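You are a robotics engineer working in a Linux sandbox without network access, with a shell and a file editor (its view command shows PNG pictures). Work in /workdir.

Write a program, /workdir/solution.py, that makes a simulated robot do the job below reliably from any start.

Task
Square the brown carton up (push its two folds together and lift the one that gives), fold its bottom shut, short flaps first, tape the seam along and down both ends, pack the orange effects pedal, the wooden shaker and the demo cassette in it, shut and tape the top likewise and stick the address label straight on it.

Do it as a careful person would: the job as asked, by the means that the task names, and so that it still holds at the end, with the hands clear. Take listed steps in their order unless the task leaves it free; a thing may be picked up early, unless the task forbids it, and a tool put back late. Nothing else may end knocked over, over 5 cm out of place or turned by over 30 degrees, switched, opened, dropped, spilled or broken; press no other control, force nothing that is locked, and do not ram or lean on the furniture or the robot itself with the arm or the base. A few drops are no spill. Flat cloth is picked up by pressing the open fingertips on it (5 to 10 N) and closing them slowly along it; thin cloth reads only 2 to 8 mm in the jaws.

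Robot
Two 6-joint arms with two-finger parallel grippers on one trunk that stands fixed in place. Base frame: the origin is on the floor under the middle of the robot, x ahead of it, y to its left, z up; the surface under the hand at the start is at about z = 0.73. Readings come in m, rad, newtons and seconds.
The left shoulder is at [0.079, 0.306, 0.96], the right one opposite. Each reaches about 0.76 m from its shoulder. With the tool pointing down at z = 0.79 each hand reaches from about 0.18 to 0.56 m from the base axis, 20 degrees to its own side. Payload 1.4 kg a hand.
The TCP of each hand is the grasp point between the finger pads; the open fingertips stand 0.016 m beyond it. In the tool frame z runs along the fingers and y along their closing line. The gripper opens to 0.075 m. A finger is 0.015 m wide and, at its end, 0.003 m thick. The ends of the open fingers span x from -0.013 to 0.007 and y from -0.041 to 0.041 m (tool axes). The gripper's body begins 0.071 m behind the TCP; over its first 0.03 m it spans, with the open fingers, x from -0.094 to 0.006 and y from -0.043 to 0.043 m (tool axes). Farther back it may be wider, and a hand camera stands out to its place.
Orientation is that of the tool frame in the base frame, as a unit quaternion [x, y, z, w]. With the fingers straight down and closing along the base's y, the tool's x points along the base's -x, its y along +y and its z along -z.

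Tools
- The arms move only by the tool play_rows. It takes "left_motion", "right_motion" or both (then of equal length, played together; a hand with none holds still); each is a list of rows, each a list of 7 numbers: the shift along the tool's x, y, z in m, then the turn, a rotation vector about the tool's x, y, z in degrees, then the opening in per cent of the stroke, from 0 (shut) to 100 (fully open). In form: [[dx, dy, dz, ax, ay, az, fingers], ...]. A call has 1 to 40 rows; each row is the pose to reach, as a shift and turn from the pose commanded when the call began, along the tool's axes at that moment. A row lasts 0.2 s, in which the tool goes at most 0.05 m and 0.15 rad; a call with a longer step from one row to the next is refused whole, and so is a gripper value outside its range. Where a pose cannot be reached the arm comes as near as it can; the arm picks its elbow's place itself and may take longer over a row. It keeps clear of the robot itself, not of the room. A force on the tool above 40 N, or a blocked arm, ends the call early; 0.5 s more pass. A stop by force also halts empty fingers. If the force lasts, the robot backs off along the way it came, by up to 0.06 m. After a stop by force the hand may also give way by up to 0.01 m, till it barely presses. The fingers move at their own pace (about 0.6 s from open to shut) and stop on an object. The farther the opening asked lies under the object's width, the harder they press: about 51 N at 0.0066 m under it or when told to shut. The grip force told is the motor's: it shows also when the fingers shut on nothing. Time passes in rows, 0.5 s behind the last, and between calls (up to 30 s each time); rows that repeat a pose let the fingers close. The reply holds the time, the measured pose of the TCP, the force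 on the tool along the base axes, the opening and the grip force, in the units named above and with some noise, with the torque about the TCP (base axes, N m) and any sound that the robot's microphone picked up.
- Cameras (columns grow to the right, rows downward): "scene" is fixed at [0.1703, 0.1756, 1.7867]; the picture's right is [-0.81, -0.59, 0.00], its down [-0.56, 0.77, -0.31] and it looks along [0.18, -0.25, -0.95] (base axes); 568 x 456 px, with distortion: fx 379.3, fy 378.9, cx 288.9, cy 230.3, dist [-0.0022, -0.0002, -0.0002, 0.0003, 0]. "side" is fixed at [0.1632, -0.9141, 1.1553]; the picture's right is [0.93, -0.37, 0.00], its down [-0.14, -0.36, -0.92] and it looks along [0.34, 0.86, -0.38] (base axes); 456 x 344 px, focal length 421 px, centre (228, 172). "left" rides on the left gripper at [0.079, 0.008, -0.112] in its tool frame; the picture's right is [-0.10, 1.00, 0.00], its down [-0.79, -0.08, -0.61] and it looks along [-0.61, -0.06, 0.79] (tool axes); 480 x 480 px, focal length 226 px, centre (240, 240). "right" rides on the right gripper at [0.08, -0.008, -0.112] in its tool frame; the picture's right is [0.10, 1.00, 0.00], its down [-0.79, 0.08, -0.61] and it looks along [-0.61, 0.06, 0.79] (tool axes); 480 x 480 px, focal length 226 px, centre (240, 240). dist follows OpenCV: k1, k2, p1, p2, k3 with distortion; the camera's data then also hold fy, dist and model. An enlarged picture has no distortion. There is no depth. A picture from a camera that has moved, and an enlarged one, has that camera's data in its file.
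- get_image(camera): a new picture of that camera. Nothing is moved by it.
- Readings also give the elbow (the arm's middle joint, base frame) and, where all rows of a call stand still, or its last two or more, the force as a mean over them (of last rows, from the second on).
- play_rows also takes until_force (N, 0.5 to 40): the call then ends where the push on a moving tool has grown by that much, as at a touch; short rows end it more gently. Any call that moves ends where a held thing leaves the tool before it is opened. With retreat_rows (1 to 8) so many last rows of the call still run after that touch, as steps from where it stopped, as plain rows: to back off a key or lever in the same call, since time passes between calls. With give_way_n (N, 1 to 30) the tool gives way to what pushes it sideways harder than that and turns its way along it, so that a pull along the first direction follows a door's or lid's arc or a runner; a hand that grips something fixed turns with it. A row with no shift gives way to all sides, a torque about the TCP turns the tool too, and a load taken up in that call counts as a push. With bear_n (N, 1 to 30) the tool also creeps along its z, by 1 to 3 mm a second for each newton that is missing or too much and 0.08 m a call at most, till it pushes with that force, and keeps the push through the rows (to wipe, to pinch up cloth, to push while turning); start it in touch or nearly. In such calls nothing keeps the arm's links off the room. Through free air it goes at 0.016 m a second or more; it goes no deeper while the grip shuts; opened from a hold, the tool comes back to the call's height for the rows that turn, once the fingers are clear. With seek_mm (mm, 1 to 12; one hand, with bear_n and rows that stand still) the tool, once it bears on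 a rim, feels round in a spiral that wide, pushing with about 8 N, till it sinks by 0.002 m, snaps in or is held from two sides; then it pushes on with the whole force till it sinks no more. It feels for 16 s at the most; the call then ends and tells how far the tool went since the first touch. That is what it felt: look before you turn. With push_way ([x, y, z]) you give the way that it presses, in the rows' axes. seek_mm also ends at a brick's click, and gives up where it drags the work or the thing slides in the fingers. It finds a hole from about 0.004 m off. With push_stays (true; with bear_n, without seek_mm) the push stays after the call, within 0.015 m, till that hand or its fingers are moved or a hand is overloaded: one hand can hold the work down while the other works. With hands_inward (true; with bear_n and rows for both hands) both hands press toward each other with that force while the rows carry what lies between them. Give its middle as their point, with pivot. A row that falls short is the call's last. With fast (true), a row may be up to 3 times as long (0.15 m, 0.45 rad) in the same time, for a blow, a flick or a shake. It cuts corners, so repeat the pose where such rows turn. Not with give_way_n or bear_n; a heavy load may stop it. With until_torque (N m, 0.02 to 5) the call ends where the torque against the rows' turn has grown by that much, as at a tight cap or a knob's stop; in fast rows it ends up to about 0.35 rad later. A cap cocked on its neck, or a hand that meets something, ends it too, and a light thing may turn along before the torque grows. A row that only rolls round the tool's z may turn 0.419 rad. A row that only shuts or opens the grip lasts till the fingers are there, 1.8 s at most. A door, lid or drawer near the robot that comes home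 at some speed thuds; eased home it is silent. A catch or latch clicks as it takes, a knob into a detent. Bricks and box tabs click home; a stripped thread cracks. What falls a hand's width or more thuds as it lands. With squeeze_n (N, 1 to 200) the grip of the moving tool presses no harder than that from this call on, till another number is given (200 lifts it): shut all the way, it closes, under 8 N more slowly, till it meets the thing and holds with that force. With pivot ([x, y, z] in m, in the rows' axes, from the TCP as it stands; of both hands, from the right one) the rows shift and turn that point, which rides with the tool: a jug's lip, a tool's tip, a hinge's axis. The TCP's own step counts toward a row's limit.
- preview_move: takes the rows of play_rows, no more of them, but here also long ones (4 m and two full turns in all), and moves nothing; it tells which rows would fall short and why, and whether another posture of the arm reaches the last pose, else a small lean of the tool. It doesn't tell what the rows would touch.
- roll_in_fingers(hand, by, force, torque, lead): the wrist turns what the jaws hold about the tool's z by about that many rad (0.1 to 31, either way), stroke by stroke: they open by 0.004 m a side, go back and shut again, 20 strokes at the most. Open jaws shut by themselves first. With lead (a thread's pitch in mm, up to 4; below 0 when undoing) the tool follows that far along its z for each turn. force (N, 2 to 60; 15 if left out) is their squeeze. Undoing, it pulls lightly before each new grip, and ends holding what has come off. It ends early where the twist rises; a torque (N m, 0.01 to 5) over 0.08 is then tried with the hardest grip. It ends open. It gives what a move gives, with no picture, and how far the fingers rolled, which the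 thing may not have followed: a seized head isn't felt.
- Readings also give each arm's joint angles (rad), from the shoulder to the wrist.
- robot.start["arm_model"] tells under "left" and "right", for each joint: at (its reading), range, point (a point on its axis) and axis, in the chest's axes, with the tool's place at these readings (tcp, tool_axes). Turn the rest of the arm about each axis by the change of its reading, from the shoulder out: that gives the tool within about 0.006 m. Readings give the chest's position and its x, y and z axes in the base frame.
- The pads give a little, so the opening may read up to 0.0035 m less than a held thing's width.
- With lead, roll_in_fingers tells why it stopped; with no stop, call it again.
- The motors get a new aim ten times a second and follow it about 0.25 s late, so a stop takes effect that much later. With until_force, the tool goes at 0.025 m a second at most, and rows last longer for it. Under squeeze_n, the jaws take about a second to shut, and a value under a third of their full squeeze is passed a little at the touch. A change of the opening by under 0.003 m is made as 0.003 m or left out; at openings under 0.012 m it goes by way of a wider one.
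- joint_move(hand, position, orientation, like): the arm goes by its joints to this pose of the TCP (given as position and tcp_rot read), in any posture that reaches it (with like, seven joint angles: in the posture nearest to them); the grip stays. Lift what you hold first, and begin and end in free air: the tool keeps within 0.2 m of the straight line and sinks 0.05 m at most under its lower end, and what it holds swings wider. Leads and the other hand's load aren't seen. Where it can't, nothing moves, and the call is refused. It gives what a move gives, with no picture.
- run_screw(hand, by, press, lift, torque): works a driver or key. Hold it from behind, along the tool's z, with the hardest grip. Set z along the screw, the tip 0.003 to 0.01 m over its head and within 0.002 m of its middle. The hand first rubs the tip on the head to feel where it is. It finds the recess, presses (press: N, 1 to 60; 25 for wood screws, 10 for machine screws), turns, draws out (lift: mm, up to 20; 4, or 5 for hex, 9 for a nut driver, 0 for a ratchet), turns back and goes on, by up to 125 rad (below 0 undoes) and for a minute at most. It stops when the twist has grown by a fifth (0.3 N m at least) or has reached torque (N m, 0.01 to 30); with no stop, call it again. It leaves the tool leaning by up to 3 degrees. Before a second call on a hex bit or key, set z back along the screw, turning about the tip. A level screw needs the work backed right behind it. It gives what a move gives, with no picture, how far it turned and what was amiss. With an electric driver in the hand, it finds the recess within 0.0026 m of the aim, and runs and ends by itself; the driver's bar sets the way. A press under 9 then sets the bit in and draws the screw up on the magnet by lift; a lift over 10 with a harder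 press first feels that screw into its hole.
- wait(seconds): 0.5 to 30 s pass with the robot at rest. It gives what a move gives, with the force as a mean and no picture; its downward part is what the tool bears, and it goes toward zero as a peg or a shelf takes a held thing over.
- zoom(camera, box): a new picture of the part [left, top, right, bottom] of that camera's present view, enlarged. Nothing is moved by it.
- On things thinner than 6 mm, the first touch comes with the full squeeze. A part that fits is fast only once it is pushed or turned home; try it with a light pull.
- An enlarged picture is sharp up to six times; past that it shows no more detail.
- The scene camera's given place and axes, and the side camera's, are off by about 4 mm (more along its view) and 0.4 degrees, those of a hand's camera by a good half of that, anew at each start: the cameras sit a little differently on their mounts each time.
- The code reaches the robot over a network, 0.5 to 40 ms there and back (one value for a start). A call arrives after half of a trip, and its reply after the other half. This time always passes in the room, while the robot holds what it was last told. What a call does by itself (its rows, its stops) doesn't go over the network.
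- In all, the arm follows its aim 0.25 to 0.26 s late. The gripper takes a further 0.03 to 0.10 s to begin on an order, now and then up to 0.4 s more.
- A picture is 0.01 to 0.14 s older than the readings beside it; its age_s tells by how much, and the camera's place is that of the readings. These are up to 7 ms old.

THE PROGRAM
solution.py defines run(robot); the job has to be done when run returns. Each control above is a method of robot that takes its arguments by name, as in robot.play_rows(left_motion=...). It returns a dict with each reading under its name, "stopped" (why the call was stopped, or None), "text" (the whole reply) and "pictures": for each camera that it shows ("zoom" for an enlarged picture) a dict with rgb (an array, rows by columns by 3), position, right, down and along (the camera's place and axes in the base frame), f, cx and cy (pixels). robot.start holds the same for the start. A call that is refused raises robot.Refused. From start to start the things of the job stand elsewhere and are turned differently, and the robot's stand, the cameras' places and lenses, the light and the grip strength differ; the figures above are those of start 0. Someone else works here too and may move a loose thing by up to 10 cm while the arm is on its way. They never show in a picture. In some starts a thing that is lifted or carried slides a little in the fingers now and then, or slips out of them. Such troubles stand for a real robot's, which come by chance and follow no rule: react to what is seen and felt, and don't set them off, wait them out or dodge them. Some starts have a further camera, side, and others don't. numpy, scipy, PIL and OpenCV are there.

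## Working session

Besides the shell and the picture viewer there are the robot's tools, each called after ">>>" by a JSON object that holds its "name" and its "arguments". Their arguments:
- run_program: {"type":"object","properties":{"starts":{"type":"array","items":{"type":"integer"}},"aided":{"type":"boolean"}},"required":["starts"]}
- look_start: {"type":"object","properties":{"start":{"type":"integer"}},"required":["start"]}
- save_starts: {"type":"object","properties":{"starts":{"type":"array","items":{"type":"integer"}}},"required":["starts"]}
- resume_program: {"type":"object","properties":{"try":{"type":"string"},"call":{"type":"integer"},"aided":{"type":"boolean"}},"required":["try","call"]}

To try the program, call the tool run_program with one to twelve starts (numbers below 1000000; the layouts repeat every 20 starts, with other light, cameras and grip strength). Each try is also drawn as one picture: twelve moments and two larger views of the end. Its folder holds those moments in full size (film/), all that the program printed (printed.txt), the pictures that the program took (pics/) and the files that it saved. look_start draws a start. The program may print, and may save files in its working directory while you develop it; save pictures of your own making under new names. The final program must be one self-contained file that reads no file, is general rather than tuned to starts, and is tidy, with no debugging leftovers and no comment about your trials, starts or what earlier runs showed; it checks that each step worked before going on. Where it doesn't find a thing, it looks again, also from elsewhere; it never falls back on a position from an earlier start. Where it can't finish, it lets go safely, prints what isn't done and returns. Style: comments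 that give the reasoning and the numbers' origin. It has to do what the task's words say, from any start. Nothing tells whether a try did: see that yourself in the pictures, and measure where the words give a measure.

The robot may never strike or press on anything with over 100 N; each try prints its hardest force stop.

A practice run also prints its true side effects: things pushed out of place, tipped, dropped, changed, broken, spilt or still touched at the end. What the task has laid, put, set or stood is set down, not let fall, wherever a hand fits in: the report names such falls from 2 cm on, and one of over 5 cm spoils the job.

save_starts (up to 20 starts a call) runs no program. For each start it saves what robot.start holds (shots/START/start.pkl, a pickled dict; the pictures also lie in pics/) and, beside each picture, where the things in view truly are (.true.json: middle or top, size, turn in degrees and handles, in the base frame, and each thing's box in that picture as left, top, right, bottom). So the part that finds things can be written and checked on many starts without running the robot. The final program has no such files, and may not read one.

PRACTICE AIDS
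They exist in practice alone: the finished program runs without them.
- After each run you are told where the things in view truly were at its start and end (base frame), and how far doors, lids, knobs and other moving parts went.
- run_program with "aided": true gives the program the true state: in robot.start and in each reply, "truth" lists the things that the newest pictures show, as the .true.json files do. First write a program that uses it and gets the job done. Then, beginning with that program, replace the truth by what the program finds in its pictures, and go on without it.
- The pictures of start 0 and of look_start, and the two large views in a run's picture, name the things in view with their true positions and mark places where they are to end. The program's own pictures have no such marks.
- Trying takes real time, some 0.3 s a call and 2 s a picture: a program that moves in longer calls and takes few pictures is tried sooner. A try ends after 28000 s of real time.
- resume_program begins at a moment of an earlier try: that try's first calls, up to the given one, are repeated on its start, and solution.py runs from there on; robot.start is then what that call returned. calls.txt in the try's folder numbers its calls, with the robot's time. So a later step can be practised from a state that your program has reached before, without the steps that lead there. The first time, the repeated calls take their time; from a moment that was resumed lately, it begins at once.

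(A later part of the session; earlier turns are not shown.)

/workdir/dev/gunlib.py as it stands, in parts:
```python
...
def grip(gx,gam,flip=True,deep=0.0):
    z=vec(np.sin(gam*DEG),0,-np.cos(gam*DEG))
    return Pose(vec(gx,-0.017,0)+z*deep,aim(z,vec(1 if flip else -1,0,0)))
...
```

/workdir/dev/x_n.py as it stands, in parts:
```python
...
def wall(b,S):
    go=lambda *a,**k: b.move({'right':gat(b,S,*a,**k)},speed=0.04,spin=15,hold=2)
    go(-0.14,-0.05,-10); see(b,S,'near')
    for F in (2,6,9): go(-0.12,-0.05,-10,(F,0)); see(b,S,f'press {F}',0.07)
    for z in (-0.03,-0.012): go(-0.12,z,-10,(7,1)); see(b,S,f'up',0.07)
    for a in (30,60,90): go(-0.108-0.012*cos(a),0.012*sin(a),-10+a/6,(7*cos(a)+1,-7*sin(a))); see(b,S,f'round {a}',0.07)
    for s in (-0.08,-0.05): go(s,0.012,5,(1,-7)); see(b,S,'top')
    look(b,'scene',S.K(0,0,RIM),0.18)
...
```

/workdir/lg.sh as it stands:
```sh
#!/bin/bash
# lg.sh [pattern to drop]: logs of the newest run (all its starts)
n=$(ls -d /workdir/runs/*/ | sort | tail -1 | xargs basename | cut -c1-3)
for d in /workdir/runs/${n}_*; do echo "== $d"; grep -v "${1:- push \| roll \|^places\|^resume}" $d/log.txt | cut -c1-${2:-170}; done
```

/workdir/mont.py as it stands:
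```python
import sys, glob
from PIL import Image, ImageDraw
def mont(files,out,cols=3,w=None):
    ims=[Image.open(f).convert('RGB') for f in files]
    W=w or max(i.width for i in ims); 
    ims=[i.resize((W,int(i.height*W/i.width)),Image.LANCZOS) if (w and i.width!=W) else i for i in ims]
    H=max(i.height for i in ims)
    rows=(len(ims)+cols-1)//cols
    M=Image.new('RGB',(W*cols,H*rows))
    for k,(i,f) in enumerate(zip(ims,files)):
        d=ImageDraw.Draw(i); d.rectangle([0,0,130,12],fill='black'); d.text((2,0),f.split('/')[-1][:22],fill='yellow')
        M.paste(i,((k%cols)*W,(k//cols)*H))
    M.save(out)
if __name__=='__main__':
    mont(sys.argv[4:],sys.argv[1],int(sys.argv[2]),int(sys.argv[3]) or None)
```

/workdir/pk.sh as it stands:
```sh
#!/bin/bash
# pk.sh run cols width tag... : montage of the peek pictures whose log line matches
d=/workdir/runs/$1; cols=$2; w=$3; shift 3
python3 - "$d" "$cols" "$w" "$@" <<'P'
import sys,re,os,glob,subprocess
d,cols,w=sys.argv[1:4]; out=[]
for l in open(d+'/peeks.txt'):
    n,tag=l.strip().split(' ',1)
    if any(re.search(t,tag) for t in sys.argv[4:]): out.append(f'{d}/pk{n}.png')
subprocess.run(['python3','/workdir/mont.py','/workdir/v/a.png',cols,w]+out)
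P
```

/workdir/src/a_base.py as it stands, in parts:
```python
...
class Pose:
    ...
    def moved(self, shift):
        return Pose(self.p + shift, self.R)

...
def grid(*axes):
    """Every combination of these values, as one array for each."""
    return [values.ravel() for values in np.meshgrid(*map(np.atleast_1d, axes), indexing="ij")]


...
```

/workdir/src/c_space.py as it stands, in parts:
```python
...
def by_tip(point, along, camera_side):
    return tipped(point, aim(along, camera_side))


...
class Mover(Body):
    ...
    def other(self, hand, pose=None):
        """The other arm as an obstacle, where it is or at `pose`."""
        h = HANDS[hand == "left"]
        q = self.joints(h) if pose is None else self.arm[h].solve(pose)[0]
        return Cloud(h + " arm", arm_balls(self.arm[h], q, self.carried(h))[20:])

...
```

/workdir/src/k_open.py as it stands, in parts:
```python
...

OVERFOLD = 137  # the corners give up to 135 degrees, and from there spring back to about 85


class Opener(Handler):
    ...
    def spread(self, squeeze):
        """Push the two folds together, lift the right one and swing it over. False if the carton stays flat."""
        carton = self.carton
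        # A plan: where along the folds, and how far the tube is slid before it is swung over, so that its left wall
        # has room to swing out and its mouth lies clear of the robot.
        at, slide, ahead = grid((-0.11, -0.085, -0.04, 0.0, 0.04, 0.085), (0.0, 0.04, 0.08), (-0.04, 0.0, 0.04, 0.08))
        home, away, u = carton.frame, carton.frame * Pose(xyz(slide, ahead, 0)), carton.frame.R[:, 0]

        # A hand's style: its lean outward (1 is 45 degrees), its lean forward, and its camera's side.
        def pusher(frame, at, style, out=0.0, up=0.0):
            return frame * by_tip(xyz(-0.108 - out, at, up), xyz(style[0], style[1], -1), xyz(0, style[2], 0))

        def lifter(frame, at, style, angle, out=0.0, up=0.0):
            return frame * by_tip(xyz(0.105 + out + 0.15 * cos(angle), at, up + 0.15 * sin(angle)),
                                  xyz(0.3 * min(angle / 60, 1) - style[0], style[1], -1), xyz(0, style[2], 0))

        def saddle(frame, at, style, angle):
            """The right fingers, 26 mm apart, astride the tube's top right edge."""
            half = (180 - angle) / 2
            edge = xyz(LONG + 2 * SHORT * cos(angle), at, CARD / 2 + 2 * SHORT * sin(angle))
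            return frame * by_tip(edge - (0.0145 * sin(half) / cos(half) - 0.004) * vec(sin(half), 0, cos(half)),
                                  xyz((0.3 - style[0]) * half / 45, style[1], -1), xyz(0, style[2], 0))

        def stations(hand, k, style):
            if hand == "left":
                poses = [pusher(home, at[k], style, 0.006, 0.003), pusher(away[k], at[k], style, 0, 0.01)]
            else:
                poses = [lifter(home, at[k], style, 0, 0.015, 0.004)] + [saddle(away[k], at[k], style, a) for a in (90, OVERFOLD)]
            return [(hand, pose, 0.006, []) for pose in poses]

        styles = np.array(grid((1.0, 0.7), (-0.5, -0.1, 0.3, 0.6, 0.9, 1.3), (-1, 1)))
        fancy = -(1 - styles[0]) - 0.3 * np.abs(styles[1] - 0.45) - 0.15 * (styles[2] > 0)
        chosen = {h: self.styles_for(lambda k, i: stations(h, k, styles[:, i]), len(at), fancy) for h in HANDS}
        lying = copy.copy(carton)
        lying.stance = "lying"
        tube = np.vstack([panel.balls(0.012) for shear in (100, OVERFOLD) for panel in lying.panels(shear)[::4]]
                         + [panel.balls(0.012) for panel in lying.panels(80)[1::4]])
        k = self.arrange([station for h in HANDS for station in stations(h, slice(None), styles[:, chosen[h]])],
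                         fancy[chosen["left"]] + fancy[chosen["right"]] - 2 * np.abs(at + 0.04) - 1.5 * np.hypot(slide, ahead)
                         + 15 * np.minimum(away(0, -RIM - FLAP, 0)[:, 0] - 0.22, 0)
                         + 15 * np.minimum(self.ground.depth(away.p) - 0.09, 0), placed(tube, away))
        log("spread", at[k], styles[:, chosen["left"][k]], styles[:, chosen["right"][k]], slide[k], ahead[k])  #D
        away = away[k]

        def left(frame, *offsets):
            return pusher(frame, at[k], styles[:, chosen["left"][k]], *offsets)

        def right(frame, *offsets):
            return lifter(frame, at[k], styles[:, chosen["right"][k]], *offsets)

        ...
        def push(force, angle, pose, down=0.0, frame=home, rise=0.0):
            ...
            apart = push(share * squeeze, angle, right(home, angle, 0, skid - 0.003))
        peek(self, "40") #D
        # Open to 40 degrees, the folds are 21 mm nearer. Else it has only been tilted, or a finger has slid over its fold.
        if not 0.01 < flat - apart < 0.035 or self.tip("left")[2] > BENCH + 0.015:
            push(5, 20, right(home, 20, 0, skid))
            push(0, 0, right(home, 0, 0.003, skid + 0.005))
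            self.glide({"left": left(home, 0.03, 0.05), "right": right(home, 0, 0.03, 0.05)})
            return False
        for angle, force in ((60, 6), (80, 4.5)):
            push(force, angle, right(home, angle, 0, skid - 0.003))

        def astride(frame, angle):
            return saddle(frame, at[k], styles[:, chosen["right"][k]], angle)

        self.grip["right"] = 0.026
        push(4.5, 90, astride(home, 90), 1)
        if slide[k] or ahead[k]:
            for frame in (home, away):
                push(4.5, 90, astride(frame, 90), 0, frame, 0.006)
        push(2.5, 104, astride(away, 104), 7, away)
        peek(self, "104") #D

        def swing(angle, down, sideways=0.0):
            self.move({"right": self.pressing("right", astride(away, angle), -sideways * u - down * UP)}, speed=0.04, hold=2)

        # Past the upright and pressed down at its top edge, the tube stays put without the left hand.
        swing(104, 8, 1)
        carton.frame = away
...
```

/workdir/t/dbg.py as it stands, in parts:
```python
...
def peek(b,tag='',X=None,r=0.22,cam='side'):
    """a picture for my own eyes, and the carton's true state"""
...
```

>>> {"name": "run_program", "arguments": {"starts": [9,5], "aided": true}}

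```text
start 9: the program ran to its end; ended at 164 s after 111 calls; force stops 0; side effects: none; picture: runs/068_start9/film.png
truly, at the start (base frame, m): brown carton middle [0.375, -0.185, 0.732], turned -90.0 degrees; orange effects pedal middle [0.564, -0.095, 0.749], turned -102.0 degrees; brown carton inside top [0.33, -0.185, 0.808], turned -90.0 degrees; wooden shaker middle [0.364, 0.108, 0.748], turned -13.0 degrees; demo cassette middle [0.565, -0.26, 0.765], turned -88.0 degrees; address label middle [0.5, 0.055, 0.805], turned -90.0 degrees; woofer middle [0.315, 0.365, 0.759], turned -90.0 degrees; brass thumb nut middle [0.295, 0.463, 0.737], turned -90.0 degrees; brass thumb nut middle [0.35, 0.463, 0.737], turned -90.0 degrees; woofer ring middle [0.315, 0.245, 0.735], turned -90.0 degrees; plywood frame middle [0.49, 0.385, 0.742], turned 0.0 degrees; brown carton left bottom flap middle [0.29, -0.155, 0.738], turned to 0.0 degrees (shut 90.0, open 0.0); brown carton front bottom flap middle [0.286, -0.185, 0.732], turned to 0.0 degrees (shut 90.0, open 0.0); brown carton left wall middle [0.375, -0.155, 0.738], turned to 2.0 degrees (shut 90.0, open 0.0); brown carton back bottom flap middle [0.286, -0.335, 0.741], turned to 0.0 degrees (shut 90.0, open 0.0); brown carton back wall middle [0.375, -0.335, 0.741], turned to 178.0 degrees (shut 90.0, open 0.0)
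truly, at the end (base frame, m): brown carton middle [0.338, -0.43, 0.755], turned -73.0 degrees; orange effects pedal middle [0.565, -0.094, 0.749], turned -103.0 degrees; brown carton inside top [0.29, -0.427, 0.83], turned -73.0 degrees; wooden shaker middle [0.364, 0.108, 0.748], turned -13.0 degrees; demo cassette middle [0.565, -0.26, 0.765], turned -88.0 degrees; address label middle [0.5, 0.055, 0.805], turned -90.0 degrees; brown carton back bottom flap middle [0.247, -0.44, 0.908], turned to -1.2 degrees (shut 90.0, open 0.0); brown carton back wall middle [0.332, -0.415, 0.908], turned to 96.8 degrees (shut 90.0, open 0.0); brown carton right bottom flap middle [0.284, -0.548, 0.854], turned to -1.3 degrees (shut 90.0, open 0.0); brown carton back top flap middle [0.417, -0.389, 0.909], turned to 0.0 degrees (shut 90.0, open 0.0); brown carton right wall middle [0.365, -0.522, 0.855], turned to 83.2 degrees (shut 90.0, open 0.0); woofer middle [0.315, 0.365, 0.759], turned -90.0 degrees; brown carton left bottom flap middle [0.224, -0.347, 0.808], turned to 0.3 degrees (shut 90.0, open 0.0); brown carton right top flap middle [0.446, -0.498, 0.856], turned to -0.0 degrees (shut 90.0, open 0.0); brown carton left wall middle [0.305, -0.323, 0.808], turned to 83.2 degrees (shut 90.0, open 0.0); plywood frame middle [0.49, 0.385, 0.742], turned 0.0 degrees
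truly, parts that move: brown carton left bottom flap turns from 90 (shut) to 0 (open) degrees: 0 at the start, 0 to 0.3 on the way, 0.3 at the end; brown carton front bottom flap turns from 90 (shut) to 0 (open) degrees: 0 at the start, 0 to 0.1 on the way, 0.1 at the end; brown carton left wall turns from 90 (shut) to 0 (open) degrees: 2 at the start, 2 to 132.1 on the way, 83.2 at the end; brown carton back bottom flap turns from 90 (shut) to 0 (open) degrees: 0 at the start, -1.6 to 0 on the way, -1.2 at the end; brown carton back wall turns from 90 (shut) to 0 (open) degrees: 178 at the start, 47.9 to 178 on the way, 96.8 at the end; brown carton right bottom flap turns from 90 (shut) to 0 (open) degrees: -0 at the start, -3.5 to -0 on the way, -1.3 at the end; brown carton right wall turns from 90 (shut) to 0 (open) degrees: 2 at the start, 2 to 132.1 on the way, 83.2 at the end; brown carton left top flap turns from 90 (shut) to 0 (open) degrees: 0 at the start, 0 to 0 on the way, 0 at the end

start 5: the program ran to its end; ended at 153 s after 110 calls; force stops 0; side effects: pk carton right bottom is still touched; pk carton back bottom is still touched; picture: runs/068_start5/film.png
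truly, at the start (base frame, m): brown carton middle [0.475, -0.085, 0.732], turned -90.0 degrees; orange effects pedal middle [0.336, 0.144, 0.749], turned 178.0 degrees; brown carton inside top [0.43, -0.085, 0.808], turned -90.0 degrees; wooden shaker middle [0.465, 0.149, 0.748], turned -112.0 degrees; demo cassette middle [0.665, -0.16, 0.765], turned -88.0 degrees; address label middle [0.6, 0.155, 0.805], turned -90.0 degrees; woofer middle [0.415, 0.465, 0.759], turned -90.0 degrees; brass thumb nut middle [0.395, 0.563, 0.737], turned -90.0 degrees; brown carton front bottom flap middle [0.386, -0.085, 0.732], turned to 0.0 degrees (shut 90.0, open 0.0); brown carton left bottom flap middle [0.39, -0.055, 0.738], turned to 0.0 degrees (shut 90.0, open 0.0); brown carton back bottom flap middle [0.386, -0.235, 0.741], turned to 0.0 degrees (shut 90.0, open 0.0); woofer ring middle [0.415, 0.345, 0.735], turned -90.0 degrees; brown carton right bottom flap middle [0.39, -0.265, 0.734], turned to -0.0 degrees (shut 90.0, open 0.0); brown carton left wall middle [0.475, -0.055, 0.738], turned to 2.0 degrees (shut 90.0, open 0.0); brown carton back wall middle [0.475, -0.235, 0.741], turned to 178.0 degrees (shut 90.0, open 0.0); brown carton right wall middle [0.475, -0.265, 0.734], turned to 2.0 degrees (shut 90.0, open 0.0)
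truly, at the end (base frame, m): brown carton middle [0.305, -0.479, 0.813], turned -154.0 degrees; orange effects pedal middle [0.336, 0.144, 0.749], turned 178.0 degrees; brown carton inside top [0.309, -0.433, 0.888], turned -154.0 degrees; wooden shaker middle [0.465, 0.149, 0.748], turned -112.0 degrees; demo cassette middle [0.665, -0.16, 0.765], turned -88.0 degrees; address label middle [0.6, 0.155, 0.805], turned -90.0 degrees; brown carton right bottom flap middle [0.174, -0.454, 0.926], turned to -5.1 degrees (shut 90.0, open 0.0); brown carton right wall middle [0.213, -0.529, 0.921], turned to 70.0 degrees (shut 90.0, open 0.0); brown carton back bottom flap middle [0.267, -0.409, 0.97], turned to 1.9 degrees (shut 90.0, open 0.0); brown carton back wall middle [0.305, -0.49, 0.966], turned to 110.0 degrees (shut 90.0, open 0.0); brown carton right top flap middle [0.249, -0.606, 0.916], turned to -0.0 degrees (shut 90.0, open 0.0); brown carton back top flap middle [0.342, -0.57, 0.961], turned to 0.0 degrees (shut 90.0, open 0.0); brown carton front bottom flap middle [0.268, -0.399, 0.818], turned to 0.3 degrees (shut 90.0, open 0.0); woofer middle [0.415, 0.465, 0.759], turned -90.0 degrees; brown carton left bottom flap middle [0.36, -0.363, 0.863], turned to 1.2 degrees (shut 90.0, open 0.0); woofer ring middle [0.415, 0.345, 0.735], turned -90.0 degrees
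truly, parts that move: brown carton front bottom flap turns from 90 (shut) to 0 (open) degrees: 0 at the start, 0 to 0.3 on the way, 0.3 at the end; brown carton left bottom flap turns from 90 (shut) to 0 (open) degrees: 0 at the start, 0 to 1.7 on the way, 1.2 at the end; brown carton back bottom flap turns from 90 (shut) to 0 (open) degrees: 0 at the start, -1.1 to 1.9 on the way, 1.9 at the end; brown carton right bottom flap turns from 90 (shut) to 0 (open) degrees: -0 at the start, -5.1 to 2.4 on the way, -5.1 at the end; brown carton left wall turns from 90 (shut) to 0 (open) degrees: 2 at the start, 2 to 135 on the way, 81.4 at the end; brown carton back wall turns from 90 (shut) to 0 (open) degrees: 178 at the start, 45 to 178 on the way, 110 at the end; brown carton right wall turns from 90 (shut) to 0 (open) degrees: 2 at the start, 2 to 135 on the way, 70 at the end; brown carton left top flap turns from 90 (shut) to 0 (open) degrees: 0 at the start, 0 to 0 on the way, 0 at the end
```

```bash
cd /workdir; ./lg.sh "^places" 220; cat runs/068_start9/peeks.txt
```

```text
== /workdir/runs/068_start5
errors eff [-1. -0.] -0.2 sha [-1. -0.] -0.0 cas [-2.  1.] 0.7 lab [-2. -1.] 0.1 tap [-1.  3.] -0.7
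MARK survey call 66 t=82 real 72
[67 t=82] track 0.99 [  0.474  -0.085 -89.944] 88 [0. 0. 0. 0.] | true th=-819  [0.475, -0.085, 0.732] -90 0 
arrange 29 0.37 1.1 [1.0, 1.0, 1.0, 1.0, 1.0]
spread -0.04 [ 1.   0.6 -1. ] [ 1.   0.6 -1. ] 0.04 0.0
confirm carton 0.99 [-1.5  3.1  0.3]
landed left -0.0006 [-0.111 -0.039  0.002]
landed right -0.0011 [ 0.265 -0.041  0.003]
[78 t=106] push 4 0 [-0.106 -0.04   0.003] [ 0.258 -0.042  0.003]
[79 t=108] push 10 0 [-0.105 -0.041  0.004] [ 0.256 -0.042  0.004]
[80 t=109] push 13 0 [-0.105 -0.041  0.004] [ 0.254 -0.042  0.012]
[81 t=111] push 16 8 [-0.104 -0.042  0.004] [ 0.251 -0.041  0.024]
[82 t=112] push 16 15 [-0.105 -0.042  0.004] [ 0.248 -0.04   0.039]
[83 t=114] push 12.8 25 [-0.105 -0.041  0.004] [ 0.238 -0.039  0.066]
[84 t=116] push 9.6 40 [-0.106 -0.041  0.004] [ 0.212 -0.038  0.104]
[85 t=116] peek 40 th=45  [0.477, -0.083, 0.732] -89 0
[86 t=118] push 6 60 [-0.107 -0.04   0.003] [ 0.172 -0.039  0.134]
[87 t=120] push 4.5 80 [-0.108 -0.04   0.003] [ 0.125 -0.041  0.148]
[88 t=122] push 4.5 90 [-0.108 -0.04   0.003] [ 0.094 -0.048  0.142]
[89 t=123] push 4.5 90 [-0.101 -0.046  0.007] [ 0.093 -0.051  0.144]
[90 t=125] push 4.5 90 [-0.059 -0.044  0.015] [ 0.13  -0.051  0.147]
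[91 t=127] push 2.5 104 [-0.064 -0.044  0.003] [ 0.108 -0.065  0.124]
[92 t=127] peek 104 th=110  [0.472, -0.132, 0.733] -91 1
[99 t=138] peek over th=135 rbf=2 [0.478, -0.122, 0.732] -91 0
[104 t=146] track 0.86 [  0.486  -0.188 -87.345] 88 [0. 0. 0. 0.] | true th=81 rbf=-2 [0.48, -0.184, 0.762] -89 15 err [  6.  -4. -30.] 1.7
[109 t=153] track 0.25 [   0.324   -0.458 -120.   ] 85 [0. 0. 0. 0.] | true th=70 bbf=2 rbf=-5 [0.305, -0.479, 0.813] -154 18 err [12.  9. 71.] 34.0
Traceback (most recent call last):
  File "/workdir/t/dbg.py", line 79, in stages
    try: s(b)
         ~^^^
  File "/workdir/t/r3.py", line 6, in square
    def square(b): b.reserve((T1,T2)); b.square(); errors(b)
                                       ~~~~~~~~^^
  File "/workdir/src/k_open.py", line 14, in square
    self.track("flat")
    ~~~~~~~~~~^^^^^^^^
  File "/workdir/src/h_survey.py", line 102, in track
    raise Failed("the carton does not lie or stand as it should")
a_base.Failed: the carton does not lie or stand as it should

[110 t=153] peek failed th=70 bbf=2 rbf=-5 [0.305, -0.479, 0.813] -154 18
== /workdir/runs/068_start9
errors eff [ 0. -1.] -0.3 sha [ 1. -2.] 0.3 cas [-0. -1.] 1.1 lab [ 0. -2.] -0.0 tap [2. 1.] -0.8
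MARK survey call 67 t=88 real 78
[68 t=88] track 0.99 [  0.376  -0.186 -89.982] 88 [0. 0. 0. 0.] | true th=2  [0.375, -0.185, 0.732] -90 0 
arrange 29 0.38 1.1 [1.0, 1.0, 1.0, 1.0, 1.0]
spread -0.04 [ 1.   0.3 -1. ] [ 1.   0.6 -1. ] 0.04 0.0
confirm carton 1.0 [-0.1  2.5  0.2]
landed left -0.002 [-0.111 -0.04   0.001]
landed right -0.0012 [ 0.266 -0.04   0.003]
[79 t=113] push 4 0 [-0.105 -0.041  0.004] [ 0.259 -0.041  0.004]
[80 t=114] push 10 0 [-0.104 -0.041  0.004] [ 0.257 -0.041  0.004]
[81 t=116] push 13 0 [-0.104 -0.041  0.005] [ 0.255 -0.041  0.011]
[82 t=118] push 16 8 [-0.103 -0.041  0.005] [ 0.252 -0.042  0.023]
[83 t=119] push 16 15 [-0.103 -0.041  0.005] [ 0.249 -0.042  0.038]
[84 t=120] push 12.8 25 [-0.104 -0.041  0.004] [ 0.241 -0.04   0.063]
[85 t=122] push 9.6 40 [-0.105 -0.041  0.003] [ 0.219 -0.04   0.099]
[86 t=122] peek 40 th=42  [0.375, -0.185, 0.732] -89 0
[87 t=124] push 6 60 [-0.106 -0.041  0.002] [ 0.171 -0.041  0.134]
[88 t=126] push 4.5 80 [-0.106 -0.041  0.002] [ 0.125 -0.042  0.148]
[89 t=128] push 4.5 90 [-0.106 -0.041  0.002] [ 0.093 -0.049  0.143]
[90 t=130] push 4.5 90 [-0.1   -0.042  0.01 ] [ 0.091 -0.052  0.147]
[91 t=132] push 4.5 90 [-0.058 -0.04   0.017] [ 0.129 -0.05   0.149]
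[92 t=134] push 2.5 104 [-0.065 -0.041  0.003] [ 0.107 -0.062  0.126]
[93 t=134] peek 104 th=110  [0.374, -0.232, 0.733] -92 1
[100 t=145] peek over th=132  [0.382, -0.215, 0.732] -95 0
[105 t=154] track 0.8 [  0.376  -0.226 -89.982] 85 [0. 0. 0. 0.] | true th=78 bbf=-2 rbf=-2 [0.383, -0.283, 0.765] -89 16 err [ -7.  57. -33.] -1.0
[110 t=163] track 0.77 [  0.164  -0.428 -15.   ] 85 [0. 0. 0. 0.] | true th=83  [0.338, -0.43, 0.755] -73 13 
Traceback (most recent call last):
  File "/workdir/t/dbg.py", line 79, in stages
    try: s(b)
         ~^^^
  File "/workdir/t/r3.py", line 6, in square
    def square(b): b.reserve((T1,T2)); b.square(); errors(b)
                                       ~~~~~~~~^^
  File "/workdir/src/k_open.py", line 14, in square
    self.track("flat")
    ~~~~~~~~~~^^^^^^^^
  File "/workdir/src/h_survey.py", line 102, in track
    raise Failed("the carton does not lie or stand as it should")
a_base.Failed: the carton does not lie or stand as it should

[111 t=163] peek failed th=83  [0.338, -0.43, 0.755] -73 13
086 40
093 104
100 over
111 failed
```

View /workdir/runs/068_start9/film.png

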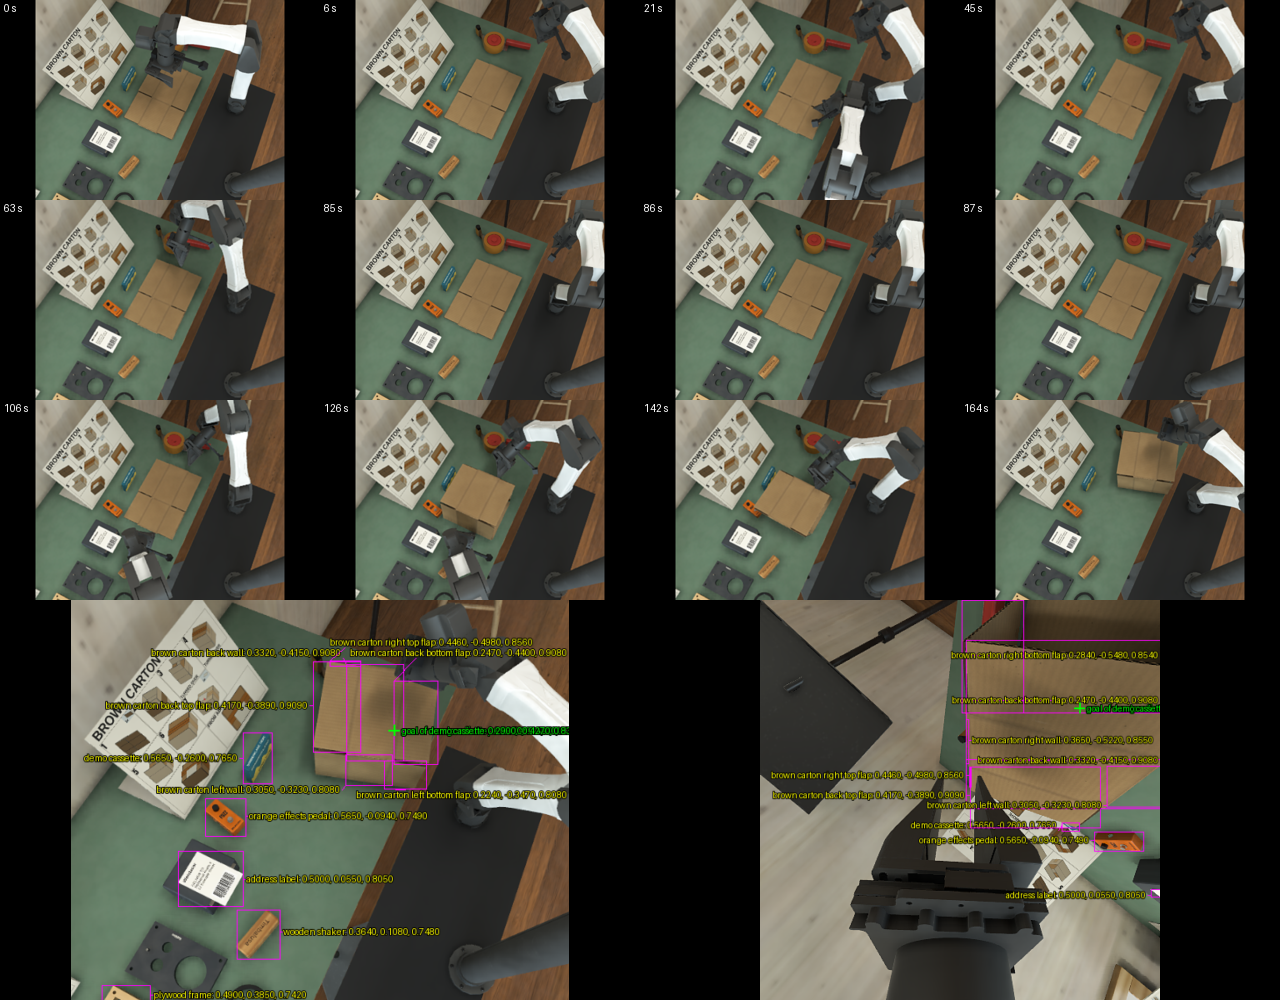

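```bash
cd /workdir; ls runs/068_start9 runs/068_start9/pics | head -60; python3 mont.py v/a.png 3 520 runs/068_start9/pk093.png runs/068_start9/pk100.png runs/068_start9/trk106.png runs/068_start5/pk092.png runs/068_start5/pk099.png runs/068_start5/trk105.png
```

```text
runs/068_start9:
calls.txt
film
film.png
log.txt
marks.txt
peeks.txt
pics
pk086.png
pk093.png
pk100.png
pk111.png
printed.txt
solution.py
trk069.pkl
trk069.png
trk106.pkl
trk106.png
trk111.pkl
trk111.png

runs/068_start9/pics:
000_left.json
000_left.png
000_right.json
000_right.png
000_scene.json
000_scene.png
000_side.json
000_side.png
005_scene.json
005_scene.png
006_scene.json
006_scene.png
007_zoom.json
007_zoom.png
008_zoom.json
008_zoom.png
012_left.json
012_left.png
015_left.json
015_left.png
019_left.json
019_left.png
023_left.json
023_left.png
027_left.json
027_left.png
030_left.json
030_left.png
036_right.json
036_right.png
040_right.json
040_right.png
043_right.json
043_right.png
047_right.json
047_right.png
051_right.json
051_right.png
```

View /workdir/v/a.png

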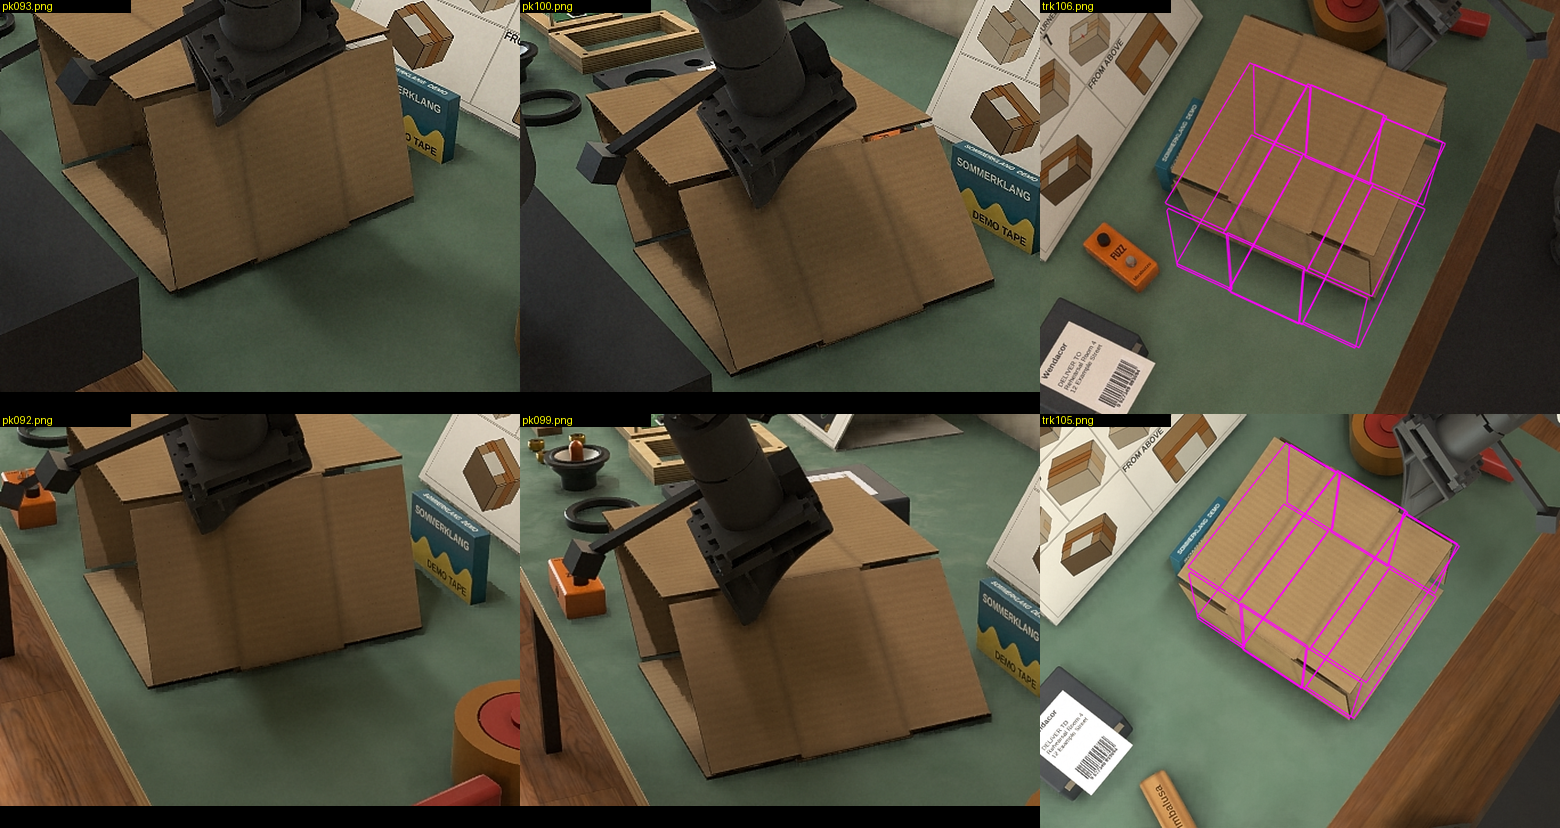

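```bash
cd /workdir; python3 - <<'E'
import re
p='src/k_open.py'; s=open(p).read()
s=s.replace('''OVERFOLD = 137  # the corners give up to 135 degrees, and from there spring back to about 85
''','''OVERFOLD = 137  # the corners give up to 135 degrees, and from there spring back to about 85
ASTRIDE = 0.052  # the opening with which the fingers sit astride the tube's edge, well clear of the slots in it
''')
s=s.replace("grid((-0.11, -0.085, -0.04, 0.0, 0.04, 0.085), (0.0, 0.04, 0.08), (-0.04, 0.0, 0.04, 0.08))","grid((-0.085, -0.03, 0.0, 0.03, 0.085), (0.0, 0.04, 0.08), (-0.04, 0.0, 0.04, 0.08))")
a=s.index("        def lifter("); b=s.index("        def stations(hand")
s=s[:a]+'''        def lifter(frame, at, style, angle, out=0.0, up=0.0):
            slope = style[0] + (0.7 - style[0]) * min(angle / 60, 1)
            return frame * by_tip(xyz(0.105 + out + 0.15 * cos(angle), at, up + 0.15 * sin(angle)),
                                  xyz(-slope, style[1], -1), xyz(0, style[2], 0))

        def saddle(frame, at, style, angle):
            """The open right hand with one fingertip on the tube's top and the other on its right wall."""
            lean = np.interp(angle, (97, OVERFOLD), (35, 20))
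            edge = xyz(LONG + 0.002 + 2 * SHORT * cos(angle), at, CARD + 2 * SHORT * sin(angle))
            on_wall = edge - ASTRIDE * sin(lean) * vec(cos(angle) / sin(angle), 0, 1)
            return frame * by_tip(on_wall - ASTRIDE / 2 * vec(cos(lean), 0, -sin(lean)),
                                  xyz(-sin(lean) / cos(lean), style[1], -1), xyz(0, style[2], 0))

'''+s[b:]
s=s.replace("saddle(away[k], at[k], style, a) for a in (90, OVERFOLD)]","saddle(away[k], at[k], style, a) for a in (97, OVERFOLD)]")
s=s.replace("- 2 * np.abs(at + 0.04) - 1.5","- 60 * (at + 0.005) ** 2 - 1.5")
a=s.index("        for angle, force in ((60, 6), (80, 4.5)):"); b=s.index("        push(2.5, 104")
s=s[:a]+'''        for angle, force in ((60, 6), (80, 4.5), (95, 4)):
            push(force, angle, right(home, angle, 0, skid - 0.003))

        def astride(frame, angle):
            return saddle(frame, at[k], styles[:, chosen["right"][k]], angle)

        # The jaws open while the upper finger stays in the groove; lifted out, it lets the wall fall against the other.
        self.grip["right"] = ASTRIDE
        for rise in (0.0, 0.015):
            push(4, 95, right(home, 95, (ASTRIDE - 0.006) / 2 * cos(35), rise - (ASTRIDE - 0.006) / 2 * sin(35)))
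            peek(self, "transfer") #D
        push(4, 95, astride(home, 95).moved(0.008 * UP))
        push(4, 95, astride(home, 95), 1)
        peek(self, "transfer") #D
        if slide[k] or ahead[k]:
            for frame in (home, away):
                push(4, 95, astride(frame, 95), 0, frame, 0.006)
'''+s[b:]
open(p,'w').write(s)
E
cat runs/068_start9/marks.txt runs/068_start5/marks.txt
```

```text
survey 67 87.70_1.7514_0.6749
survey 66 81.90_1.7543_0.6331
```

>>> {"name": "resume_program", "arguments": {"try": "068_start9", "call": 67, "aided": true}}

```text
start 9: the program ran to its end; ended at 457 s after 211 calls; force stops 0; side effects: pk carton back bottom is still touched; pk gun is still touched; picture: runs/069_start9/film.png
truly, at the start (base frame, m): brown carton middle [0.375, -0.185, 0.732], turned -90.0 degrees; orange effects pedal middle [0.564, -0.095, 0.749], turned -102.0 degrees; brown carton inside top [0.33, -0.185, 0.808], turned -90.0 degrees; wooden shaker middle [0.364, 0.108, 0.748], turned -13.0 degrees; demo cassette middle [0.565, -0.26, 0.765], turned -88.0 degrees; address label middle [0.5, 0.055, 0.805], turned -90.0 degrees; woofer middle [0.315, 0.365, 0.759], turned -90.0 degrees; brass thumb nut middle [0.295, 0.463, 0.737], turned -90.0 degrees; brass thumb nut middle [0.35, 0.463, 0.737], turned -90.0 degrees; woofer ring middle [0.315, 0.245, 0.735], turned -90.0 degrees; plywood frame middle [0.49, 0.385, 0.742], turned 0.0 degrees; brown carton left bottom flap middle [0.29, -0.155, 0.738], turned to 0.0 degrees (shut 90.0, open 0.0); brown carton front bottom flap middle [0.286, -0.185, 0.732], turned to 0.0 degrees (shut 90.0, open 0.0); brown carton left wall middle [0.375, -0.155, 0.738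], turned to 2.0 degrees (shut 90.0, open 0.0); brown carton back bottom flap middle [0.286, -0.335, 0.741], turned to 0.0 degrees (shut 90.0, open 0.0); brown carton back wall middle [0.375, -0.335, 0.741], turned to 178.0 degrees (shut 90.0, open 0.0)
truly, at the end (base frame, m): brown carton middle [0.254, -0.179, 0.86], turned -78.0 degrees; orange effects pedal middle [0.564, -0.095, 0.749], turned -102.0 degrees; brown carton inside top [0.33, -0.163, 0.903], turned -78.0 degrees; wooden shaker middle [0.364, 0.108, 0.748], turned -13.0 degrees; demo cassette middle [0.565, -0.26, 0.765], turned -88.0 degrees; address label middle [0.5, 0.055, 0.805], turned -90.0 degrees; brown carton back wall middle [0.406, -0.153, 0.856], turned to 92.6 degrees (shut 90.0, open 0.0); brown carton back top flap middle [0.404, -0.153, 0.768], turned to -0.5 degrees (shut 90.0, open 0.0); red tape gun middle [0.346, -0.1, 1.007], turned -79.0 degrees; brown carton left wall middle [0.307, -0.062, 0.858], turned to 87.4 degrees (shut 90.0, open 0.0); brown carton back bottom flap middle [0.399, -0.154, 0.944], turned to 13.6 degrees (shut 90.0, open 0.0); brown carton left bottom flap middle [0.315, -0.099, 0.904], turned to 91.2 degrees (shut 90.0, open 0.0); brown carton left top flap middle [0.305, -0.062, 0.773], turned to 0.4 degrees (shut 90.0, open 0.0); brown carton right bottom flap middle [0.347, -0.233, 0.906], turned to 87.8 degrees (shut 90.0, open 0.0); brown carton right wall middle [0.353, -0.27, 0.858], turned to 87.4 degrees (shut 90.0, open 0.0); brown carton front bottom flap middle [0.284, -0.173, 0.935], turned to 49.3 degrees (shut 90.0, open 0.0)
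truly, parts that move: brown carton left bottom flap turns from 90 (shut) to 0 (open) degrees: 0 at the start, 0 to 162 on the way, 91.2 at the end; brown carton front bottom flap turns from 90 (shut) to 0 (open) degrees: 0 at the start, 0 to 90.4 on the way, 49.3 at the end; brown carton left wall turns from 90 (shut) to 0 (open) degrees: 2 at the start, 2 to 135 on the way, 87.4 at the end; brown carton back bottom flap turns from 90 (shut) to 0 (open) degrees: 0 at the start, -4.5 to 49.4 on the way, 13.6 at the end; brown carton back wall turns from 90 (shut) to 0 (open) degrees: 178 at the start, 45 to 178 on the way, 92.6 at the end; brown carton right bottom flap turns from 90 (shut) to 0 (open) degrees: -0 at the start, -0.4 to 160.8 on the way, 87.8 at the end; brown carton right wall turns from 90 (shut) to 0 (open) degrees: 2 at the start, 2 to 135 on the way, 87.4 at the end; brown carton left top flap turns from 90 (shut) to 0 (open) degrees: 0 at the start, 0 to 0.5 on the way, 0.4 at the end
```

```bash
cd /workdir; ./lg.sh "^places\| roll " 200
```

```text
== /workdir/runs/069_start9
resume /workdir/ck/87.70_1.7514_0.6749.pkl 87.70_1.7512_0.6749
[68 t=88] track 0.99 [  0.376  -0.186 -89.982] 88 [0. 0. 0. 0.] | true th=-819  [0.375, -0.185, 0.732] -90 0 
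arrange 21 0.52 1.21 [1.0, 1.0, 1.0, 1.0, 1.0]
spread -0.03 [ 1.   0.6 -1. ] [ 0.7  0.6 -1. ] 0.08 0.0
confirm carton 0.75 [ 1.4  0.5 -0.6]
landed left -0.0013 [-0.11  -0.029  0.002]
landed right -0.0018 [ 0.266 -0.03   0.002]
[79 t=114] push 4 0 [-0.104 -0.031  0.004] [ 0.262 -0.03   0.003]
[80 t=116] push 10 0 [-0.103 -0.031  0.005] [ 0.259 -0.03   0.004]
[81 t=117] push 13 0 [-0.103 -0.032  0.006] [ 0.257 -0.031  0.01 ]
[82 t=119] push 16 8 [-0.102 -0.032  0.006] [ 0.254 -0.031  0.02 ]
[83 t=120] push 16 15 [-0.102 -0.032  0.006] [ 0.251 -0.031  0.035]
[84 t=122] push 12.8 25 [-0.103 -0.031  0.005] [ 0.245 -0.028  0.061]
[85 t=124] push 9.6 40 [-0.104 -0.031  0.004] [ 0.225 -0.027  0.095]
[86 t=124] peek 40 th=40  [0.374, -0.187, 0.732] -88 0
[87 t=126] push 6 60 [-0.105 -0.031  0.004] [ 0.179 -0.028  0.132]
[88 t=128] push 4.5 80 [-0.106 -0.031  0.003] [ 0.125 -0.031  0.149]
[89 t=130] push 4 95 [-0.106 -0.031  0.003] [ 0.087 -0.034  0.148]
[90 t=131] push 4 95 [-0.106 -0.031  0.003] [ 0.102 -0.04   0.133]
[91 t=131] peek transfer th=103  [0.369, -0.189, 0.733] -91 1
[92 t=133] push 4 95 [-0.105 -0.033  0.003] [ 0.101 -0.041  0.146]
[93 t=133] peek transfer th=100  [0.366, -0.19, 0.739] -92 3
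[94 t=135] push 4 95 [-0.105 -0.033  0.003] [ 0.077 -0.033  0.146]
[95 t=136] push 4 95 [-0.105 -0.033  0.003] [ 0.077 -0.035  0.137]
[96 t=136] peek transfer th=112  [0.371, -0.193, 0.739] -90 3
[97 t=138] push 4 95 [-0.104 -0.034  0.009] [ 0.077 -0.035  0.14 ]
[98 t=141] push 4 95 [-0.02  -0.035  0.016] [ 0.156 -0.033  0.143]
[99 t=142] push 2.5 104 [-0.027 -0.037  0.003] [ 0.147 -0.043  0.119]
[100 t=142] peek 104 th=125  [0.372, -0.28, 0.738] -89 3
[107 t=154] peek over th=135  [0.387, -0.238, 0.732] -92 0
[112 t=163] track 0.99 [  0.402  -0.218 -92.497] 86 [0. 0. 0. 0.] | true th=85  [0.401, -0.215, 0.732] -92 0 err [ 1. -3. -0.] -0.5
errors eff [ 0. -1.] -0.3 sha [ 1. -2.] 0.3 cas [-0. -1.] 1.1 lab [ 0. -2.] -0.0 tap [2. 1.] -0.8
MARK square call 113 t=164 real 69
arrange 29 0.77 1.42 [0.92, 0.77, 0.88, 1.0, 1.0, 0.78]
stand [  0.4   -0.26 -81.  ] 1 0 0.0 14
[123 t=198] track 0.98 [  0.408  -0.252 -81.711] 78 [0. 0. 0. 0.] | true th=79  [0.33, -0.246, 0.856] -82 90 err [ 1. -1.  1.] 0.3
MARK stand call 124 t=199 real 30
arrange 24 0.37 1.1 [0.84, 0.37, 0.4, 0.82, 0.43]
short 1 [np.int64(-1), np.int64(10), np.float64(-0.04)]
[132 t=209] peek short 55 w=0.061 [0.8 0.4 8.1] th=78 bbf=-4 rbf=32 [0.329, -0.238, 0.856] -82 90
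[140 t=218] peek short 165.0 w=0.0131 [-1.   0.3  4.7] th=85 rbf=161 [0.341, -0.238, 0.857] -88 90
[147 t=225] track 0.99 [  0.417  -0.251 -86.284] 87 [ 0. 90.  0.  0.] | true th=87 rbf=97 [0.339, -0.251, 0.856] -87 90 err [ 1. -1.  1.] 0.7
arrange 65 0.69 1.35 [1.0, 0.86, 0.86, 0.95, 0.69]
short 0 [np.int64(1), np.int64(0), np.float64(0.04)]
[155 t=238] peek short 55 w=0.0612 [ 0.5 -1.   6.6] th=87 lbf=42 rbf=86 [0.339, -0.259, 0.856] -87 90
[162 t=248]   !! stopped in row 3 (right hand): the held thing left the tool; the commanded pose is now the measured one
[163 t=248] peek short 165.0 w=0.0121 [-0.4 -0.4 -0.3] th=87 lbf=162 rbf=86 [0.34, -0.257, 0.856] -87 90
[168 t=254]   !! ['right hand out of reach, approached as far as the arm can: row 5 (row 5: joint 4 at its end (1 is at the shoulder); short by 0.007 m and 0.0 rad)']
[170 t=257] track 0.98 [  0.416  -0.249 -88.424] 89 [90. 90.  0.  0.] | true th=87 lbf=90 rbf=86 [0.337, -0.246, 0.856] -89 90 err [ 2. -3.  1.] 0.6
MARK short call 171 t=258 real 45
long 0.41 {'left': 2, 'right': 3}
[180 t=281] peek long 40 F=8.0 th=89 bbf=35 fbf=47 lbf=88 rbf=87 ftf=2 [0.33, -0.246, 0.856] -92 90
[186 t=288] peek long 95 F=6.0 th=90 bbf=23 fbf=90 lbf=95 rbf=90 btf=-2 [0.273, -0.226, 0.856] -99 90
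[190 t=299] track 0.97 [  0.351  -0.24  -98.183] 88 [90. 90. 50. 50.] | true th=90 bbf=23 fbf=51 lbf=87 rbf=87 [0.274, -0.227, 0.856] -99 90 err [ 2. -0.  0.] 0.8
MARK long call 191 t=300 real 32
arrange 32 1.0 1.6 [1.0, 1.0, 1.0, 1.0]
drag [  0.3511  -0.2404 -98.1831] [  0.38  -0.2  -74.  ] 3 -1 0
[201 t=322] track 0.97 [  0.351  -0.244 -93.348] 87 [90. 90. 50. 50.] | true th=89 bbf=17 fbf=51 lbf=88 rbf=86 [0.273, -0.236, 0.856] -94 90 err [2. 0. 1.] 0.7
arrange 32 0.96 1.57 [0.96, 1.0, 1.0, 1.0]
drag [  0.3512  -0.2439 -93.3481] [  0.38  -0.2  -74.  ] 3 -1 0
[211 t=342] track 0.95 [  0.359  -0.248 -83.356] 87 [90. 90. 50. 50.] | true th=88 bbf=16 fbf=51 lbf=89 rbf=87 [0.281, -0.252, 0.856] -84 90 err [ 1. -0.  1.] 0.6
MARK bring call 212 t=348 real 40
arrange 0 0.5 1.2 [1.0, 1.0, 0.96, 0.51, 0.5, 1.0, 0.55]
shift tape gun right 4.97 [ 0.4255 -0.57    9.2303] [ 0.42 -0.58 45.  ]
confirm tape gun 0.9 [ 6.3 -3.8  0.2]
confirm tape gun 0.98 [ 2.1 -1.4 -0.2]
holder 0.88
[246 t=406] peek held [-0.0438 -0.0155  0.1737] [ 0.3  2.5 17.6] th=88 bbf=17 fbf=90 lbf=92 rbf=90 [0.282, -0.251, 0.856] -84 90
[262 t=427] peek first end th=88 bbf=17 fbf=90 lbf=92 rbf=91 [0.283, -0.252, 0.856] -84 90
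stand by -0.43 [-0.09    0.06    0.1792]
[268 t=450]   !! ['right hand out of reach, approached as far as the arm can: row 2 (row 2: the arm would meet the other arm; short by 0.004 m and 0.017 rad)']
[269 t=451]   !! ['right hand out of reach, approached as far as the arm can: row 1 (row 1: the arm would meet the other arm; short by 0.006 m and 0.0 rad)']
[270 t=452]   !! ['right hand out of reach, approached as far as the arm can: row 1 (row 1: the arm would meet the other arm; short by 0.006 m and 0.0 rad)']
[271 t=452]   !! ['right hand out of reach, approached as far as the arm can: row 1 (row 1: the arm would meet the other arm; short by 0.006 m and 0.0 rad)']
[272 t=453]   !! ['right hand out of reach, approached as far as the arm can: row 1 (row 1: the arm would meet the other arm; short by 0.006 m and 0.0 rad)']
[273 t=454]   !! ['right hand out of reach, approached as far as the arm can: row 1 (row 1: the arm would meet the other arm; short by 0.006 m and 0.0 rad)']
[274 t=455]   !! ['right hand out of reach, approached as far as the arm can: row 1 (row 1: the arm would meet the other arm; short by 0.006 m and 0.0 rad)']
[275 t=456]   !! ['right hand out of reach, approached as far as the arm can: row 1 (row 1: the arm would meet the other arm; short by 0.006 m and 0.0 rad)']
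[276 t=456]   !! ['right hand out of reach, approached as far as the arm can: row 1 (row 1: the arm would meet the other arm; short by 0.006 m and 0.0 rad)']
[277 t=457]   !! ['right hand out of reach, approached as far as the arm can: row 1 (row 1: the arm would meet the other arm; short by 0.006 m and 0.0 rad)']
Traceback (most recent call last):
  File "/workdir/t/dbg.py", line 79, in stages
    try: s(b)
         ~^^^
  File "/workdir/t/r3.py", line 14, in tape
    def tape(b): b.tape(); b.track()
                 ~~~~~~^^
  File "/workdir/src/m_tape.py", line 60, in tape
    self.lay_strip(top)
    ~~~~~~~~~~~~~~^^^^^
  File "/workdir/src/m_tape.py", line 134, in lay_strip
    raise Failed("the roller does not find the carton's far edge")
a_base.Failed: the roller does not find the carton's far edge

[278 t=457] peek failed th=87 bbf=14 fbf=49 lbf=91 rbf=88 [0.254, -0.179, 0.86] -78 91
```

```bash
cd /workdir; ./pk.sh 069_start9 4 420 transfer 104 over long held "first end" failed; grep " roll " runs/069_start9/log.txt | head -24
```

```text
[247 t=409] roll [-140.  -55.  -10.    0.    0.] [-140.   -1.  -64.] [2. 0. 1.]
[248 t=411] roll [-120.  -55.  -10.    2.    0.] [-121.   -0.  -63.] [3. 1. 0.]
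[249 t=412] roll [-116.  -55.  -10.    4.    0.] [-118.    1.  -63.] [6. 1. 2.]
[250 t=414] roll [-118.  -12.  -10.    4.    0.] [-118.   -0.  -25.] [ 4. -0. -1.]
[251 t=415] roll [-118.   -9.  -10.    4.    0.] [-118.   -1.  -21.] [ 3. -0. -0.]
[252 t=416] roll [-118.   -6.  -10.    4.    0.] [-118.   -0.  -18.] [ 4. -1. -1.]
[253 t=417] roll [-118.   -3.  -10.    4.    0.] [-118.   -1.  -15.] [ 4. -0. -0.]
[254 t=418] roll [-118.   -0.  -10.    4.    0.] [-118.   -1.  -13.] [ 3.  0. -0.]
[255 t=419] roll [-115.    3.  -10.    4.    0.] [-118.   -1.   -9.] [ 5. -0. -1.]
[256 t=420] roll [-112.    6.  -10.    4.    0.] [-117.   -0.   -5.] [ 4. -1.  0.]
[257 t=421] roll [-109.    9.  -10.    4.    0.] [-105.    3.    8.] [ 4. -1.  4.]
[258 t=422] roll [-106.   12.  -10.    4.    0.] [-59. -12.  10.] [-0. -0. -0.]
[259 t=424] roll [-49.  10.  -5.   2.   3.] [-27.  -3.  10.] [ 1. -0.  6.]
[260 t=426] roll [-40.  10.  -5.   2.   5.] [-21.  -0.   9.] [ 1. -0.  6.]
[261 t=427] roll [-30.  10.  -5.   2.   5.] [-13.   0.   9.] [1. 0. 6.]
[266 t=445] roll [ 40. -14.  20.   2.   5.] [ 50. -21. -48.] [ 1. -0. -0.]
[267 t=449] roll [ 70. -14.  45.   2.   5.] [ 83.  -3. -43.] [ 3. -1. -1.]
[268 t=450] roll [ 99. -14.  58.   2.   5.] [ 86.  -2. -42.] [ 4. -3.  1.]
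[269 t=451] roll [105. -42.  58.   2.   4.] [ 86.  -2. -42.] [ 3. -2. -1.]
[270 t=452] roll [111. -42.  58.   2.   4.] [ 86.  -2. -42.] [ 2. -1.  1.]
[271 t=452] roll [117. -42.  58.   2.   4.] [ 86.  -2. -42.] [ 2. -1. -0.]
[272 t=453] roll [123. -42.  58.   2.   4.] [ 86.  -2. -42.] [ 3. -2.  0.]
[273 t=454] roll [129. -42.  58.   2.   4.] [ 86.  -2. -42.] [ 2. -2.  0.]
[274 t=455] roll [135. -42.  58.   2.   4.] [ 86.  -2. -41.] [ 2. -1.  1.]
```

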